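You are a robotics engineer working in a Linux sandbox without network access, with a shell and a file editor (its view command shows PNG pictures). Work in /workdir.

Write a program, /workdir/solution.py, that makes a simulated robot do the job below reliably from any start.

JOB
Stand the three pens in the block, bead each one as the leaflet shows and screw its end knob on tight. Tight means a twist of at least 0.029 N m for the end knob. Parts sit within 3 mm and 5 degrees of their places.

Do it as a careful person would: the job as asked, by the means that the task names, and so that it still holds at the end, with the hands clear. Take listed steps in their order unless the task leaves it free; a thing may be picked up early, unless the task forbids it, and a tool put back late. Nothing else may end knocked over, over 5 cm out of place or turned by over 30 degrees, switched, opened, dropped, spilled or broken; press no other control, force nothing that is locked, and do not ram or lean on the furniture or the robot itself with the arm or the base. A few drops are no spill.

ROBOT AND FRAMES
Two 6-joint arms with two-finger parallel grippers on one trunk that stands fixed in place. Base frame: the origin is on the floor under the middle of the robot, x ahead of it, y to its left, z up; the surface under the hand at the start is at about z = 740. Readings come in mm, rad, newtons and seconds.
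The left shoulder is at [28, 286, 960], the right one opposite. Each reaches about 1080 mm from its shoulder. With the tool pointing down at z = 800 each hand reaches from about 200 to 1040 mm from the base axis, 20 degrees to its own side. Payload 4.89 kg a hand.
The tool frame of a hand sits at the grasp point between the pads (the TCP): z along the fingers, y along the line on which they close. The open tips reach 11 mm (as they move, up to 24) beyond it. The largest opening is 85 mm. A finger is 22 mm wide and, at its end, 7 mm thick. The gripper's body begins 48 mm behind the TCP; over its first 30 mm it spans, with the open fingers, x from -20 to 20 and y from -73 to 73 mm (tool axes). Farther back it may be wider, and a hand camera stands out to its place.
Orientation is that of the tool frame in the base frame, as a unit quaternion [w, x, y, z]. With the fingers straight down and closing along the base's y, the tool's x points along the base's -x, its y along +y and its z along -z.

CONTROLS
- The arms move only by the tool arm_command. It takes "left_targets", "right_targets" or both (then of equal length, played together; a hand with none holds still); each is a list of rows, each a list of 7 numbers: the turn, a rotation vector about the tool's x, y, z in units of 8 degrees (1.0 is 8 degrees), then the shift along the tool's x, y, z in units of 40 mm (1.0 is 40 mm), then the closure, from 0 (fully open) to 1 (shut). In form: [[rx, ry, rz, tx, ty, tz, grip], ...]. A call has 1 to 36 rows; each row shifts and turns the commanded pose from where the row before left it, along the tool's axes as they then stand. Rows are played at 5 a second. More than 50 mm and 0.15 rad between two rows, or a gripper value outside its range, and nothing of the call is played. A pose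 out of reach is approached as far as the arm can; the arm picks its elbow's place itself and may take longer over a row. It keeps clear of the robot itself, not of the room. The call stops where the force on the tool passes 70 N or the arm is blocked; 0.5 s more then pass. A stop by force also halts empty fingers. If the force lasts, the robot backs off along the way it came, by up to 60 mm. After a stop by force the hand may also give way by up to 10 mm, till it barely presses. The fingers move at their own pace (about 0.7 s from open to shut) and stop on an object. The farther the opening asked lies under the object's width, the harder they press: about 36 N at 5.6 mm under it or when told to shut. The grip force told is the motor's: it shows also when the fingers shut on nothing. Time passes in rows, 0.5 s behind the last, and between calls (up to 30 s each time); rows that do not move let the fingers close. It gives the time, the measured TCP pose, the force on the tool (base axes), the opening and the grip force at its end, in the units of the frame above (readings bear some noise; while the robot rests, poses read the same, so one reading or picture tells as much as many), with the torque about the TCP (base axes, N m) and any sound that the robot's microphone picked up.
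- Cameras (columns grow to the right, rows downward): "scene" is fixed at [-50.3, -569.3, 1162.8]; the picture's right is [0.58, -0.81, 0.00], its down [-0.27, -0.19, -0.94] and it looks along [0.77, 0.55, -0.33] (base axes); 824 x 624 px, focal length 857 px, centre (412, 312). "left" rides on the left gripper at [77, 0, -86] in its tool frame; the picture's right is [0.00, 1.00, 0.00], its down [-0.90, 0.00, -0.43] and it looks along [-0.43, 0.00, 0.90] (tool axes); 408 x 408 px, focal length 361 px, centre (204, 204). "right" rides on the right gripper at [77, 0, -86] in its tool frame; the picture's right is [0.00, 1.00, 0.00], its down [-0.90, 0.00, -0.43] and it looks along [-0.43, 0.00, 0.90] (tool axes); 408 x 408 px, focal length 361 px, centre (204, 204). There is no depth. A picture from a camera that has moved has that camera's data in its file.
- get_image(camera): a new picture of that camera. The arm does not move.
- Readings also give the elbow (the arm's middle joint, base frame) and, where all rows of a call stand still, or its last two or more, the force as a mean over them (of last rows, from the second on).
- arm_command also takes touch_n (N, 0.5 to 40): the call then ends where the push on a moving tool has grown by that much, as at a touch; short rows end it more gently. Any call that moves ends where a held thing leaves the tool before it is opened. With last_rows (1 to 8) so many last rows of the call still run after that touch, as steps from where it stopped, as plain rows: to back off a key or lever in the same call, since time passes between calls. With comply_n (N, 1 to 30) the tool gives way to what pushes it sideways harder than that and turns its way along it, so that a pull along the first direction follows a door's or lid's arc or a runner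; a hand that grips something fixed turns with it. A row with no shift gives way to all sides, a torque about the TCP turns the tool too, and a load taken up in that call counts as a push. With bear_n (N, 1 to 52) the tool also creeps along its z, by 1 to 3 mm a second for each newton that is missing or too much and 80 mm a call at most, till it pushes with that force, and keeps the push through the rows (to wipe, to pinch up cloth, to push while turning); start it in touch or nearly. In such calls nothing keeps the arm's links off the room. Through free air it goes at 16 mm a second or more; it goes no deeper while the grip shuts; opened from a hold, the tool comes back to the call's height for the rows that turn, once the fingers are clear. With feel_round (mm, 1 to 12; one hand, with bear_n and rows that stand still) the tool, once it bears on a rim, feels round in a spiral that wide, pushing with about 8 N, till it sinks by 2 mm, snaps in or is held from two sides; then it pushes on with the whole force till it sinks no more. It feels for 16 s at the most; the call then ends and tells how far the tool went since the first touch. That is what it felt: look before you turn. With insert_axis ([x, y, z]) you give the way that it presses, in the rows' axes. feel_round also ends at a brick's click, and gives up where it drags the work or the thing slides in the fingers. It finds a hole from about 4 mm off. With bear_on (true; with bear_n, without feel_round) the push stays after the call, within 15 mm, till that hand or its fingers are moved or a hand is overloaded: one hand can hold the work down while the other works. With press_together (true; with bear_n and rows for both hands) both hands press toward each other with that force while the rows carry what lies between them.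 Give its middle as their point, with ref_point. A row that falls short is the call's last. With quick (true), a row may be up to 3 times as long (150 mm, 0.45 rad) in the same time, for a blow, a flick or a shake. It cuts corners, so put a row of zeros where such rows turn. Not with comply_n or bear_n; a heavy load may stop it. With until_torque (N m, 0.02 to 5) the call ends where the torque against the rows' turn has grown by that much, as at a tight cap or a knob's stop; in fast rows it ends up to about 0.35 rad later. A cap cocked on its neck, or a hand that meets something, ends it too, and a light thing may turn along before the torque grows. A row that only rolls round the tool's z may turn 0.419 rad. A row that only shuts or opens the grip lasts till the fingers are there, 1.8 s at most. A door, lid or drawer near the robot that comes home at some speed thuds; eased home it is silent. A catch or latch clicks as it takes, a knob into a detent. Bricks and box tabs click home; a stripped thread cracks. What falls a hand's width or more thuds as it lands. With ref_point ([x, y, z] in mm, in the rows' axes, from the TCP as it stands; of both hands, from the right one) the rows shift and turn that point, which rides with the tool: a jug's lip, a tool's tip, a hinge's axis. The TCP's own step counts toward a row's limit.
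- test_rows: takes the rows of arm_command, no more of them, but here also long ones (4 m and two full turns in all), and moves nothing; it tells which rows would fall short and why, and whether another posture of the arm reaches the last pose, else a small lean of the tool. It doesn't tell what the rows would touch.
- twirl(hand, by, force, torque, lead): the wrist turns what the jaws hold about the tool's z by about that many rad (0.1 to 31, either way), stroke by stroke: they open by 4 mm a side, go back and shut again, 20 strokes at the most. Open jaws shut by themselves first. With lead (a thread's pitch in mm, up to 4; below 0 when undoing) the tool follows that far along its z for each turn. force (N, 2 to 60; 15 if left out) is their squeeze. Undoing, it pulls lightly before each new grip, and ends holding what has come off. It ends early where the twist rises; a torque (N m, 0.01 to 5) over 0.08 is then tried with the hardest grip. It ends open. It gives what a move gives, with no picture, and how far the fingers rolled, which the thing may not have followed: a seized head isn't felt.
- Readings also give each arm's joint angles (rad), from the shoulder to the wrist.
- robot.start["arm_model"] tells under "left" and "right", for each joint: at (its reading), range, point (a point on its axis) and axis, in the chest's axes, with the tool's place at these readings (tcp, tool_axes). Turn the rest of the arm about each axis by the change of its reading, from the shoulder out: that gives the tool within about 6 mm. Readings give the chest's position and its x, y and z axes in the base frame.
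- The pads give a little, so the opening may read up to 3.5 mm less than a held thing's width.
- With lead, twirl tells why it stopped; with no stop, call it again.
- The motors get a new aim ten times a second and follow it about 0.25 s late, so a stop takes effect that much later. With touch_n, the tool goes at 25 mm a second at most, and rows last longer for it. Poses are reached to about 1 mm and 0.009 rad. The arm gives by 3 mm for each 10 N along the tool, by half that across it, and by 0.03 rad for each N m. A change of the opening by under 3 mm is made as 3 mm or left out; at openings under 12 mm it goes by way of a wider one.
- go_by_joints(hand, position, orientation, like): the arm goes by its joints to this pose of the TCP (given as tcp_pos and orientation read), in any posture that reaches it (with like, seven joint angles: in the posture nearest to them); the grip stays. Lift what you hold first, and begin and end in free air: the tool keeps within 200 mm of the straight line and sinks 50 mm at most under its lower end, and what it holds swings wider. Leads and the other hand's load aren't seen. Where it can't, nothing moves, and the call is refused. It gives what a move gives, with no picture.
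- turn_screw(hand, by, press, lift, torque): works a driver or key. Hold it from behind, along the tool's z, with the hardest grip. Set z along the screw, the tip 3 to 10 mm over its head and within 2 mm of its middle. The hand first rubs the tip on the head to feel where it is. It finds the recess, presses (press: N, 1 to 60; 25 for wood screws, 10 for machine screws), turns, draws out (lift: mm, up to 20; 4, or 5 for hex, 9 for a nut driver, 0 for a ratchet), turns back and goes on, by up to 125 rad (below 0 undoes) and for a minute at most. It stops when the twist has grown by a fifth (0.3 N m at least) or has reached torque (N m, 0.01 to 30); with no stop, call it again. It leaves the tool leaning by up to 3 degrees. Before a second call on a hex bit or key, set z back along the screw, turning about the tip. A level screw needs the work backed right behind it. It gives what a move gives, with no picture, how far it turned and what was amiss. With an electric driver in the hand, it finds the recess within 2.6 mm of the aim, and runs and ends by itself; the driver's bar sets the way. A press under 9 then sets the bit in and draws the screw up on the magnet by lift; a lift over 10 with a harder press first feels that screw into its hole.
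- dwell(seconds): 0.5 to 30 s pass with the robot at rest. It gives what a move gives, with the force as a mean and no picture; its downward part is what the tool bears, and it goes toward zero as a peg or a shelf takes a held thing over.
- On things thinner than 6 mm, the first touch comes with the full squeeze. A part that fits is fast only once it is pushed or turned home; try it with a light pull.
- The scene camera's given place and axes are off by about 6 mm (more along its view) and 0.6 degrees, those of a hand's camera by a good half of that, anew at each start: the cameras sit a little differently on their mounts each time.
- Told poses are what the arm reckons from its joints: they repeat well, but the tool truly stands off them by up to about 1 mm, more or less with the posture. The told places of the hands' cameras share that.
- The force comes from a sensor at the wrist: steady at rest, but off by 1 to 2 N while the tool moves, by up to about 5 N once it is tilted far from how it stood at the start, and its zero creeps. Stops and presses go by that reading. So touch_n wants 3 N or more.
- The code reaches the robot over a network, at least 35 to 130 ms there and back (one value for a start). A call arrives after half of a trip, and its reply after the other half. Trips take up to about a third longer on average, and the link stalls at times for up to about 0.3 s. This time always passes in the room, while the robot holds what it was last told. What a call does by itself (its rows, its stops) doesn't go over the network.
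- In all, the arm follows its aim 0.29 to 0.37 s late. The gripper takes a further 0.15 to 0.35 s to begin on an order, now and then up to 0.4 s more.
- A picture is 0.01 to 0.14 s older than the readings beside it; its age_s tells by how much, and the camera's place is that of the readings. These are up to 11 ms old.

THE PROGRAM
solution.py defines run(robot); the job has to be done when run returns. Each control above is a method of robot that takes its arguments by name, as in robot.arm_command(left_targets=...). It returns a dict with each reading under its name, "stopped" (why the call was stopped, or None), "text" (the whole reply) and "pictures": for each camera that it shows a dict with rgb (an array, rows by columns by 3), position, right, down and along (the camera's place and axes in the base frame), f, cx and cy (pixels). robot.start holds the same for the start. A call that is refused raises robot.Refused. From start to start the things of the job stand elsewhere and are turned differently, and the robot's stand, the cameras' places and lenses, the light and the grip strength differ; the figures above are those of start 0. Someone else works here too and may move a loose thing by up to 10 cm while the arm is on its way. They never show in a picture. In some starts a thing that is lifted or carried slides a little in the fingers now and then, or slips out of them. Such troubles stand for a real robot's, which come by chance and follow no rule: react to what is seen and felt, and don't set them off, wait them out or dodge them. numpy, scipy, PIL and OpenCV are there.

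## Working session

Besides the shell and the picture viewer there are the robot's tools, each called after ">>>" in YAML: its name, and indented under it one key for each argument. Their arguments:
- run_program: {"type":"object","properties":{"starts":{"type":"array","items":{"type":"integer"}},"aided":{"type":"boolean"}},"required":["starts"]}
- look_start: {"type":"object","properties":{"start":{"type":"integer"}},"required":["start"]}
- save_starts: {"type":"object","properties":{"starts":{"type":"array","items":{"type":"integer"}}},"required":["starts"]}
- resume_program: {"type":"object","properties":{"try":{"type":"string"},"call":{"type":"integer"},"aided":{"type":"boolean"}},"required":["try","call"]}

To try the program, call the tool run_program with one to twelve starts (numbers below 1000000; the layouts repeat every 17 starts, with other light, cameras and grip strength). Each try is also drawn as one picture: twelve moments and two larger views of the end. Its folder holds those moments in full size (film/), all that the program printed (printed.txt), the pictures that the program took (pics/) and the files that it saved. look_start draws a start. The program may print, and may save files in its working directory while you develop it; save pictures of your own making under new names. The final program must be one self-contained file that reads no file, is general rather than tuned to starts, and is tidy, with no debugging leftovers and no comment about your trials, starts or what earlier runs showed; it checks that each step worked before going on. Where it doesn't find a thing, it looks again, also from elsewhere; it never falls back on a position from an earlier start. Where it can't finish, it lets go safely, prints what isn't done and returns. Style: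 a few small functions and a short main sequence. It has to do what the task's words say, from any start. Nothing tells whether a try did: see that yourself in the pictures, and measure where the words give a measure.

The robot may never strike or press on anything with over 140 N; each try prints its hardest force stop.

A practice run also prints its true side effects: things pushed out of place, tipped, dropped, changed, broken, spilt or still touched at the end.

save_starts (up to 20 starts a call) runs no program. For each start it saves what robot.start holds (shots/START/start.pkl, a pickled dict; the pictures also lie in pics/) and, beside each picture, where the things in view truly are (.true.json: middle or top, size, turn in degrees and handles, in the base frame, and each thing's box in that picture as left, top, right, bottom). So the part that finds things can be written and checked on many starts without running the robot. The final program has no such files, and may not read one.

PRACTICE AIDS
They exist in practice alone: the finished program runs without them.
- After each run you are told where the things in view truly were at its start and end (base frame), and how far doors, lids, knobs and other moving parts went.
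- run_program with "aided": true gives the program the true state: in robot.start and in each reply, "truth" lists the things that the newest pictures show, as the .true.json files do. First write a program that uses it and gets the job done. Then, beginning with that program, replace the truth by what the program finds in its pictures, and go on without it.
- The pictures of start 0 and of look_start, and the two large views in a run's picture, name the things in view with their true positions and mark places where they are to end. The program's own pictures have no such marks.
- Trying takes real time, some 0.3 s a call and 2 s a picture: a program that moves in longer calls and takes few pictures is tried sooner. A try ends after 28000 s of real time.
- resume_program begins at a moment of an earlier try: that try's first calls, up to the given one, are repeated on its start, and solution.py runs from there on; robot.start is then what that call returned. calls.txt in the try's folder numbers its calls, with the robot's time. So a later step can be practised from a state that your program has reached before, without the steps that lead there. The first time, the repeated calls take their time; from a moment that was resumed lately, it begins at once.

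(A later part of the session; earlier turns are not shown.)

View /workdir/v/a.png

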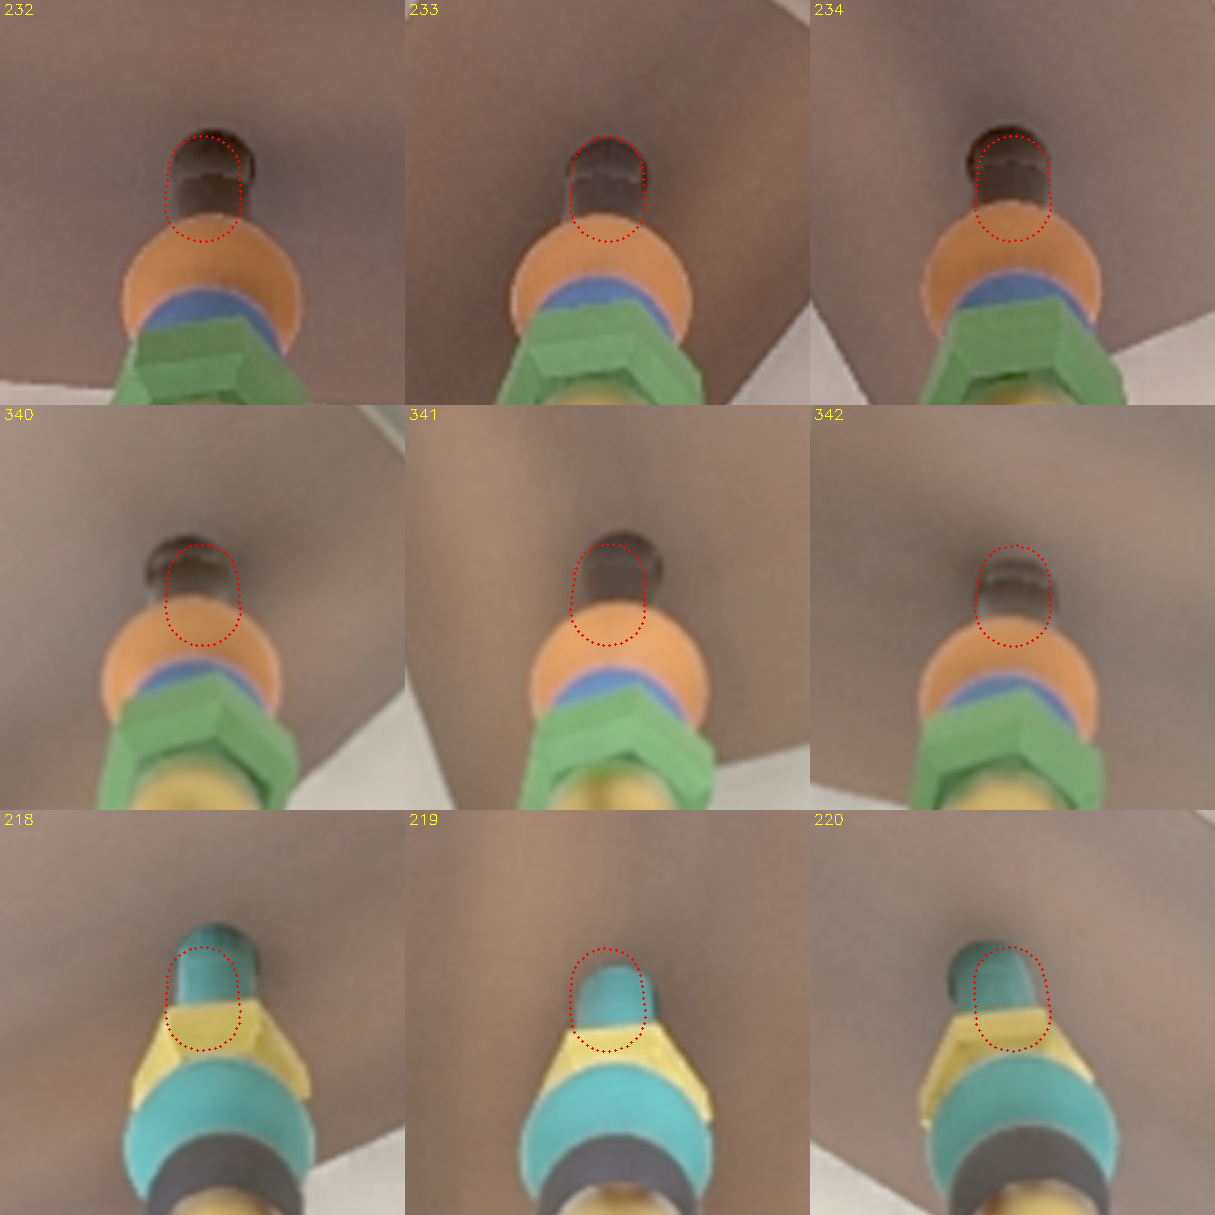

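```bash
cd /workdir && wc -l src/*.py && cat src/e_job.py
```

```text
  130 src/a_base.py
  130 src/b_view.py
  345 src/c_find.py
  328 src/d_arm.py
  501 src/e_job.py
 1434 total


# ---------------------------------------------------------------- getting one's bearings

def overview(scene):
    """Pictures of the table from high up; now and then also of its right end, to which a bead may have rolled."""
    views, swing = [], (0, 1, -1)[scene.mishaps % 3]
    for arm, columns in zip(scene.arms, ((290, 50), (-530, -300, -90) if swing < 0 else (-300, -90))):
        scene.call(arm).release(WIDE)
        for y, (x, tilt) in zip(np.repeat(columns, 2), 2 * ((520, -20), (750, -5), (750, -5), (520, -20))):
            axes = attitude(30 * swing, tilt)
            scene.travel(arm, Pose((x, y + 50 * swing, TABLE + 5) - axes @ (EYE + 400 * SIGHT), axes))
            views.append(arm.snap())
    return views


def study_block(scene, arm, earlier):
    """Look at the empty block from all round, to learn the camera's mount and just where the holes are."""
    views = []
    outward = scene.call(arm).outward(scene.block.p)
    first = outward - 150 + (bearing(scene.block.y) - outward + 150) % 45
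    for k, spin in enumerate(np.arange(first, outward + 150, 45)):
        if found := scene.viewpoint(arm, scene.block.p, spin, 215, tilt=(12, -12)[(k + scene.mishaps) % 2]):
            scene.travel(arm, found[1])
            views.append(arm.snap())
    own = views + [view for view in earlier if view.arm is arm]
    return calibrate(arm, own, calibrate(arm, own, scene.block)), views


def follow_block(scene, arm, views, rough):
    """Keep track of the block, which slides easily."""
    scene.block = measure_block(views, rough.moved(arm.offset)).moved(-arm.offset)


def sight_pens(scene, views):
    """Find the pens that still lie, most likely in the rack beside the first."""
    scene.lying = {}
    for colour in LEAFLET:
        if colour not in scene.standing:
            usual = [*scene.cradles.values(), *scene.lying.values(), scene.block][0](PEN_GRASP * UP)
            scene.lying[colour] = sight_pen(views, colour, scene.odds(f"{colour} pen", PLAN, usual))
    scene.cradles = scene.cradles or {colour: pen.moved(3 * UP) for colour, pen in scene.lying.items()}


def survey(scene):
    """Find the block, the mat, the pens that still lie and the loose parts."""
    views = overview(scene)
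    scene.mat = find_mat(views)
    if scene.cradles:
        rough = trace_block(views, scene.block)
        arm = scene.call(nearest_arm(scene, rough.p + 100 * UP, scene.arms[1]))
        follow_block(scene, arm, scene.look_around(arm, rough.p, 260), rough)
    else:
        scene.block = find_block(views)
        mat_corners = scene.mat(BLOCK_SHAPE.points / BLOCK_SIZE * MAT_SIZE)
        scene.back = find_leaflet(views, np.vstack([scene.block(BLOCK_SHAPE.points), mat_corners])[:, 0].max() + 25)
        (right, some), (left, more) = (study_block(scene, arm, views) for arm in scene.arms[::-1])
        scene.block, scene.arms[0].offset = heart_side(views + some + more, right), left.p - right.p
        scene.mat = find_mat(views)
    sight_pens(scene, views)
    scene.notice(views)


# ---------------------------------------------------------------- taking and putting down

def open_width(kind):
    return SHAPES[kind].width + 12 if kind in SHAPES else BARREL_SHAPE.width + 8


def take(scene, arm, kind, pose, tool):
    """Close the fingers on the part or pen at this pose with the given grasp."""
    scene.travel(arm, tool.moved(45 * UP))
    arm.grip(open_width(kind))
    view = arm.snap()
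    if kind in SHAPES:
        shape, there = SHAPES[kind], part_shows([view], kind, pose) or scene.hidden(view, pose.p)
    else:
        shape, there = BARREL_SHAPE, barrel_shows(view, pose, kind.split()[0])
    if not there:
        raise Trouble(f"the {kind} has moved")
    if arm.feel(tool, 4) and arm.pose.p[2] > tool.p[2] + 2.5:
        raise Trouble(f"the fingers touched something on the way to the {kind}")
    arm.grip(0)
    if not min(shape.width, shape.height) - 2.5 < arm.gap < shape.width + 4:
        arm.release(open_width(kind))
        raise Trouble(f"the fingers did not close on the {kind}")
    held = arm.pose.inverse() @ pose
    arm.load = Load(kind, Pose(held.p * (1, 0, 1) if kind in SHAPES else held.p, held.axes))


def check_grip(arm, view):
    """Make sure that a bead or knob still sits in the fingers as it was taken."""
    kind, held = arm.load
    if abs(slippage(view, SHAPES[kind], view.tool @ held)) > 2:
        raise Trouble(f"the {kind} part has slid in the fingers")


def righting_tilt(kind, held):
    """The hand's tilt that brings a part held like this nearest to upright, and how far it then still leans."""
    tilts = np.arange(-58, 37, 2.)
    upward = -np.sin(np.radians(tilts)) * held.z[0] - np.cos(np.radians(tilts)) * held.z[2]
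    upward = upward if kind == KNOB else abs(upward)
    return tilts[upward.argmax()], np.degrees(np.arccos(min(1, upward.max())))


def resting_place(scene, arm, taker):
    """A tool pose that rests the held part on the mat within the taker's reach, as upright as the hand can turn it."""
    kind, held = arm.load
    spots = scene.mat(grid(*(np.linspace(-1, 1, 11) * (size / 2 - 28) for size in MAT_SIZE[:2]), 8).reshape(-1, 3))
    spots = [spot for spot in spots[np.argsort(-scene.room(spots))]
             if scene.can_visit(taker, Pose(spot + 25 * unit(spot - taker.shoulder), attitude(0)))][:30]
    for share, spot, spin in product((1, .8, .5, 0), spots, (0, 45, -45, 90, -90, 135, -135)):
        axes = attitude(arm.outward(spot) + spin, share * righting_tilt(kind, held)[0])
        tool = Pose(spot - axes @ held.p, axes)
        if scene.can_visit(arm, tool) and scene.clearance(tool, open_width(kind))[0] > 2:
            return tool.moved(-min(1, scene.clearance(tool, arm.gap)[1]) * UP)
    raise Trouble(f"there is no free spot for the {kind} part")


def set_down(scene, arm, taker):
    """Put a held part on the mat, or a held pen back into the rack."""
    kind, held = arm.load
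    tool = resting_place(scene, arm, taker) if kind in SHAPES else scene.cradles[kind.split()[0]] @ held.inverse()
    scene.travel(arm, tool.moved(25 * UP))
    arm.go(tool.moved(10 * UP))
    arm.feel(tool.moved(-6 * UP), 1.2)
    arm.lift(1)
    arm.release(open_width(kind))
    arm.lift(30)
    if kind in SHAPES:
        scene.remember(kind, tool(held.p))


def withdraw(scene):
    """Put down what is held, let go and park both hands, the one that came from above first."""
    for arm in sorted(scene.arms, key=lambda arm: slant(-arm.aim.z)):
        if arm.load and arm.gap > 6:
            arm.go(scene.overhead(arm, arm.aim))
            set_down(scene, scene.call(arm), arm)
        arm.release(max(arm.opening, min(WIDE, arm.gap + 14)))
        if slant(-arm.aim.z) > 45 and arm.reaches(back := arm.aim.moved(-70 * arm.aim.z)):
            arm.go(back)
        scene.park(arm)


# ---------------------------------------------------------------- pens

CLEAR_OF_PEN = 28.                               # the opening with which fingers pass by a standing pen's barrel


def pen_placement(scene, arm, colour, held):
    """The best tool pose in which a pen held like this stands in its hole, or None."""
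    options = []
    for short, spin in product((4, 10, 16), range(0, 360, 15)):
        tool = Pose(scene.seat(colour, arm) + short * UP, turn(spin * UP)) @ held.inverse()
        if scene.can_visit(arm, tool) and min(scene.clearance(tool, CLEAR_OF_PEN)) > 2:
            options.append((short + abs(arm.posture(tool).spin - arm.outward(tool.p)) / 20, tool))
    return cheapest(options)


def pen_grasp(scene, arm, colour, pen):
    """A grasp, slanted toward the tip, for standing a lying pen up; else one to bring it to the rack; else None."""
    options, far_end = [], max(pen.p, pen(PEN_LENGTH * UP), key=lambda end: end[0])
    for place, tilt, flip in product((PEN_GRASP, 62, 70, 44, 32, 20), (30, 25, 40, 20, 0, -20), (0, 180)):
        axes = turn((slant(pen.z) - 90) * pen.y) @ attitude(bearing(pen.z), -tilt) @ turn(flip * UP)
        tool = Pose(pen(place * UP) - 17 * axes[:, 2], axes)
        shortfall = max(0, 1 - scene.clearance(tool, open_width("pen"))[1])
        tool = tool.moved(shortfall * UP)
        room, held = scene.clearance(tool, open_width("pen"), but=far_end)[0], tool.inverse() @ pen
        if shortfall < 7 and room > -4 and scene.can_visit(arm, tool):
            if shortfall < 2 and room > 0 and tilt > 0 and pen_placement(scene, arm, colour, held):
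                return tool
            if scene.can_visit(arm, scene.cradles[colour] @ held.inverse()):
                options.append((shortfall + 2 * max(0, 5 - room) + abs(place - PEN_GRASP) / 20, tool))
    return cheapest(options)


def fetch_pen(scene, colour):
    """Lift a lying pen; returns the arm that holds it."""
    scene.filled.discard(colour)
    middle, cradle = scene.lying.pop(colour)(BARREL_MIDDLE), scene.cradles[colour]
    for arm in sorted(scene.arms, key=lambda arm: np.linalg.norm(middle - arm.shoulder)):
        scene.call(arm).release(WIDE)
        with scene.seeking(f"{colour} pen", middle):
            pen = measure_pen(scene.look_around(arm, middle, 220), colour, middle)
        if np.linalg.norm(pen(BARREL_MIDDLE) - cradle(BARREL_MIDDLE)) < 8 and abs(pen.z @ cradle.z) > .99:
            scene.cradles[colour] = pen
        if tool := pen_grasp(scene, arm, colour, pen):
            take(scene, arm, f"{colour} pen", pen, tool)
            arm.lift(30)
            return arm
    raise Trouble(f"neither hand can take the {colour} pen")


def hover_pen(scene, arm, colour, height):
    """Hold the pen this high over its hole and see how it sits. Returns the tool pose that seats it and the view."""
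    if not (tool := pen_placement(scene, arm, colour, arm.load.pose)):
        raise Trouble(f"the {colour} pen can't be stood up from this grasp")
    scene.travel(arm, tool.moved((DEPTH + height) * UP))
    view = arm.snap()
    if abs(slide := pen_slide(view, arm.pose @ arm.load.pose)) > 3:
        arm.load = arm.load._replace(pose=arm.load.pose @ Pose(-slide * UP))
    if not barrel_shows(view, arm.pose @ arm.load.pose, colour):
        raise Trouble(f"the {colour} pen is no longer in the fingers")
    return tool, view


def stand_pen(scene, colour):
    arm = fetch_pen(scene, colour)
    hover_pen(scene, arm, colour, 45)
    tool, view = hover_pen(scene, arm, colour, 12)
    hole = scene.seat(colour, arm) + DEPTH * UP
    if (pixel := hole_pixel(view, hole)) is None or np.linalg.norm(pixel - view.project(hole)) > 7:
        raise Trouble(f"the hole for the {colour} pen is not where it was")
    arm.feel(tool, 3, force=8)
    if (arm.pose @ arm.load.pose).p[2] > BLOCK_TOP - 3:
        raise Trouble(f"the {colour} pen does not go into its hole")
    scene.filled.add(colour)
    arm.release(open_width("pen"))
    arm.grip(CLEAR_OF_PEN)
    arm.go(scene.overhead(arm, arm.aim))


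def look_at_pen(scene, arm, colour):
    """Pictures of a standing pen's top from three sides."""
    views = scene.look_around(scene.call(arm), scene.seat(colour, arm) + PEN_LENGTH * UP, 146)
    follow_block(scene, arm, views, scene.block)
    return views


def check_pen(scene, colour):
    if not scene.cradles:
        raise Trouble("the table is not surveyed")
    scene.filled.add(colour)
    arm = min(scene.arms, key=lambda arm: np.linalg.norm(arm.aim.p - scene.seat(colour)))
    arm = nearest_arm(scene, scene.seat(colour) + PEN_LENGTH * UP, arm)
    measure_rod(look_at_pen(scene, arm, colour), scene.seat(colour, arm), COLLAR)
    scene.standing[colour] = []


# ---------------------------------------------------------------- beads and knobs

NUDGES = np.array([0 * X, X, -X, Y, -Y, 0 * X, 2 * X, -2 * X, X + Y, -X - Y, X - Y, Y - X])


def nearest_arm(scene, place, wanted):
    """The wanted arm if it can work at this place, else the other."""
    reach = Pose(place + 15 * unit(place - wanted.shoulder), attitude(wanted.outward(place)))
    return wanted if scene.can_visit(wanted, reach) else scene.other(wanted)


def worker_for(scene, colour):
    return nearest_arm(scene, scene.seat(colour) + PEN_LENGTH * UP, scene.arms[1])


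def part_grasp(scene, arm, kind, part):
    """The best grasp of a loose part, or None: with room to spare first of all, then from straight above."""
    shape, options = SHAPES[kind], []
    upright = slant(part.z) < 25
    depth = TIP + 1.5 - (part.p[2] - part(shape.points)[:, 2].min())
    for tilt, spin, offset in product((0, 10, -10, 20, -20), np.arange(0, 360, 15), (0, 3, -3, 6, -6)):
        axes = attitude(bearing(part.x if upright else part.z) + spin, tilt)
        tool = Pose(part.p - axes @ (offset, 0, depth), axes)
        if not scene.can_visit(arm, tool):
            continue
        room, height = scene.clearance(tool, open_width(kind), but=part.p)
        tool = tool.moved(max(0, 1.2 - height) * UP)
        if room < -6 or tool.local(part.p)[2] > TIP - 2.8:
            continue
        cost = max(0, 8 - room) + max(0, 1.2 - height) + abs(arm.posture(tool).spin - arm.outward(tool.p) - 100) / 200
        if upright:
            cost += 1.5 * abs(offset) + 4 * (shape is HEXAGON and spin % 60 != 30)
        else:
            righting, leaning_still = righting_tilt(kind, tool.inverse() @ part)
            cost += leaning_still + 2 * abs(offset - 6 * np.sign(righting))
        options.append(((max(0, -room), abs(tilt), cost), tool))
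    return cheapest(options)


def locate(scene, kind, wanted):
    """Find a loose part of this kind at close range; returns the arm that saw it and its pose."""
    for _ in range(4):
        if not scene.loose[kind]:
            break
        place = scene.loose[kind][0][1]
        arm = scene.call(nearest_arm(scene, place, wanted))
        arm.release(WIDE)
        with suppress(Trouble), scene.seeking(kind, place):
            views = scene.look_around(arm, place, 170)
            scene.notice(views)
            near = [seen for _, seen in scene.loose[kind] if np.linalg.norm(seen - place) < 25]
            part = measure_part(views, kind, (near or [place])[0])
            scene.remember(kind, part.p)
            return arm, part
        scene.forget(kind, place)
    raise Trouble(f"no loose {kind} part is found")


def fetch_part(scene, worker, kind):
    """Get an upright part into the worker's hand, first standing it up or handing it over where that is needed."""
    for round_ in range(7):
        looker, part = locate(scene, kind, worker)
        for arm in (looker, scene.other(looker)):
            if tool := part_grasp(scene, arm, kind, part):
                break
        else:
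            raise Trouble(f"there is no room to take the {kind} part")
        take(scene, scene.call(arm), kind, part, tool)
        scene.forget(kind, part.p)
        arm.lift(30)
        if arm is worker and slant(-arm.load.pose.z) < 6 + round_ and abs(arm.load.pose.p[0]) < 2:
            return
        set_down(scene, arm, worker)
    raise Trouble(f"the {kind} part will not stand upright")


def peck(arm, pen, mouth, depth):
    """Lower a point of the held part along the rod till it touches. Tells how far below the rod's top it came."""
    axes = attitude(arm.outward(pen.p) + 140)
    top = Pose(pen(PEN_LENGTH * UP) - axes @ mouth, axes)
    above = top.moved(8 * UP)
    arm.go(arm.aim.moved(max(0, above.p[2] - arm.aim.p[2]) * UP), above, top.moved(5 * UP))
    arm.feel(top.moved(-depth * pen.z), 1.5)
    return top.p[2] - arm.pose.p[2]


def thread_part(scene, colour, kind):
    """Lower a bead or knob over the pen's rod, and let go of it there."""
    arm = worker_for(scene, colour)
    fetch_part(scene, arm, kind)
    mouth = arm.load.pose.p + SHAPES[kind].height / 2 * UP
    for _ in range(2):
        views = look_at_pen(scene, arm, colour)
        check_grip(arm, views[-1])
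        pen = measure_rod(views, scene.seat(colour, arm), stack_height(scene.standing[colour]))
        depth, enough, nudges = 16, 10, 1.3 * NUDGES[:5]
        if kind == KNOB:                         # it goes on only a little deeper than where its rim meets the rod
            depth, enough, nudges = 8, max(-2, peck(arm, pen, mouth + 2.6 * Y, 4)) + 2, .6 * NUDGES
        for nudge in nudges:
            if peck(arm, pen, mouth + nudge, depth) > enough:
                arm.release(open_width(kind))
                return arm.go(scene.overhead(arm, arm.aim))
        arm.lift(12)
    raise Trouble(f"the {kind} part does not go onto the {colour} pen")


def part_on_pen(scene, arm, colour, kind):
    """Where this part is seen on top of the pen's other beads."""
    below = [part for part in scene.standing[colour] if part != kind]
    place = scene.seat(colour, arm) + (stack_height(below) + SHAPES[kind].height / 2) * UP
    part = measure_part(look_at_pen(scene, arm, colour), kind, place, upright=True)
    if abs(part.p - place).max() > 6:
        raise Trouble(f"the {kind} part does not sit on the {colour} pen")
    return part


def check_part(scene, colour, kind):
    part_on_pen(scene, worker_for(scene, colour), colour, kind)
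    scene.standing[colour].append(kind)


# ---------------------------------------------------------------- screwing

KNOB_GRASP = 19.5                                # the TCP's height over the middle of a knob that sits on its pen


def barrel_hold(scene, colour):
    """The arm that turns this pen's knob, and the roomiest pose in which the other holds the barrel."""
    options, top = [], scene.seat(colour) + (PEN_LENGTH + 20) * UP
    for worker, side, skew in product(scene.arms, (90, -90), (0, 8, -8, 16, -16)):
        helper, axes = scene.other(worker), attitude(bearing(scene.block.x) + side + skew, 56)
        hold = Pose(scene.seat(colour, helper) + 59 * UP - 17 * axes[:, 2], axes)
        stroke = [Pose(top, attitude(worker.outward(top) + spin)) for spin in range(-140, 141, 40)]
        if (all(scene.can_visit(worker, tool) for tool in stroke)
                and scene.can_visit(helper, hold) and scene.can_visit(helper, hold.moved(-70 * hold.z))):
            holding = helper.posture(hold)
            gap = min(20, *(arms_apart(worker.posture(tool), holding) for tool in stroke))
            if gap > 0:
                gap = min(gap, scene.passage(worker, stroke[-1], holding)[1] - 20)
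                options.append((gap - abs(skew) / 3 + 5 * (worker is worker_for(scene, colour)), worker, hold))
    if not options:
        raise Trouble(f"no hand can hold the {colour} pen while the other turns")
    return max(options, key=lambda option: option[0])[1:]


def turn_tight(arm):
    """Turn the held knob stroke by stroke until it bears well over the twist asked. Ends with open fingers."""
    first = arm.posture(arm.pose).spin

    def turned():
        return first - arm.posture(arm.pose).spin
    for _ in range(20):
        free = arm.twist
        resisted = arm.roll(260, until_torque=1.7 * TIGHT)
        last = min(turned() + 45, 285)
        while resisted and turned() < last and arm.twist - free < 3 * TIGHT:
            arm.roll(6)
        strained = arm.twist
        arm.release(22)
        if resisted and strained - arm.twist > 2 * TIGHT:
            return
        arm.roll(-turned())
        arm.grip(0)
        if arm.gap < 9:
            raise Trouble("the knob is no longer in the fingers")
    raise Trouble("the knob does not come tight")


def screw_knob(scene, colour):
    worker, hold = barrel_hold(scene, colour)
    knob = part_on_pen(scene, worker, colour, KNOB)
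    helper = scene.call(scene.other(worker))
    helper.grip(CLEAR_OF_PEN)
    scene.travel(helper, hold.moved(-70 * hold.z))
    if helper.feel(hold, 5, force=6):
        raise Trouble(f"the fingers touched something on the way to the {colour} pen")
    tool = Pose(knob.p + KNOB_GRASP * UP, attitude(worker.outward(knob.p) + 140))
    worker.go(*scene.passage(worker, tool, helper.posture(hold))[0][1:])
    take(scene, worker, KNOB, knob, tool)
    worker.load = None
    worker.go(worker.aim.moved((scene.seat(colour, worker) - knob.p) * (1, 1, 0)))
    helper.grip(0)
    if abs(helper.gap - BARREL_SHAPE.width) > 2.5:
        raise Trouble(f"the fingers did not close on the {colour} pen")
    turn_tight(worker)
    scene.tight.add(colour)
    withdraw(scene)


def check_knob(scene, colour):
    if colour not in scene.tight:
        raise Trouble(f"the {colour} pen's knob is not tight")
    part_on_pen(scene, worker_for(scene, colour), colour, KNOB)


def pen_lean(scene, arm, colour):
    return measure_lean(look_at_pen(scene, arm, colour), colour, scene.seat(colour, arm))


def right_pen(scene, colour):
    """Ease a pen that leans in its hole upright, by closing the fingers on its knob right over the hole."""
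    arm = worker_for(scene, colour)
    knob, lean = pen_lean(scene, arm, colour)
    if np.linalg.norm(lean) > 1:
        outward = arm.outward(knob.p)
        axes = attitude(outward + (bearing(lean) - outward) % 180 - 90)
        take(scene, arm, KNOB, knob, Pose(knob.p - lean + KNOB_GRASP * UP, axes))
        arm.release(open_width(KNOB))
        arm.lift(30)


def check_upright(scene, colour):
    if np.linalg.norm(pen_lean(scene, worker_for(scene, colour), colour)[1]) > 1.7:
        raise Trouble(f"the {colour} pen leans")


# ---------------------------------------------------------------- the job

def achieve(scene, step, check, *what):
    """Do a step and check it. After a mishap, clear the hands, look at everything anew and try again."""
    for round_ in range(10):
        try:
            if round_:
                withdraw(scene)
                with suppress(Trouble):
                    check(scene, *what)
                    return True
            if round_ or not scene.cradles:
                survey(scene)
            step(scene, *what)
            check(scene, *what)
            return True
        except Exception as mishap:
            scene.mishaps += 1
            print(f"Mishap: {mishap}")
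    return False


def steps():
    """The job in the leaflet's order, as (words, step, check, pen colour, ...)."""
    for colour in LEAFLET:
        yield f"stand the {colour} pen in the block", stand_pen, check_pen, colour
    for layer, (colour, beads) in product(range(3), LEAFLET.items()):
        yield f"thread the {beads[layer]} bead on the {colour} pen", thread_part, check_part, colour, beads[layer]
    for colour in LEAFLET:
        yield f"put a knob on the {colour} pen", thread_part, check_part, colour, KNOB
        yield f"screw the {colour} pen's knob tight", screw_knob, check_knob, colour
    for colour in LEAFLET:
        yield f"set the {colour} pen upright", right_pen, check_upright, colour


def run(robot):
    scene, given_up = Scene(robot), set()
    for words, step, check, colour, *part in steps():
        if colour in given_up or not achieve(scene, step, check, colour, *part):
            given_up.add(colour)
            print(f"Not done: {words}.")
    with suppress(Trouble, robot.Refused):
        withdraw(scene)
        for arm in scene.arms:
            arm.go(arm.start)
```

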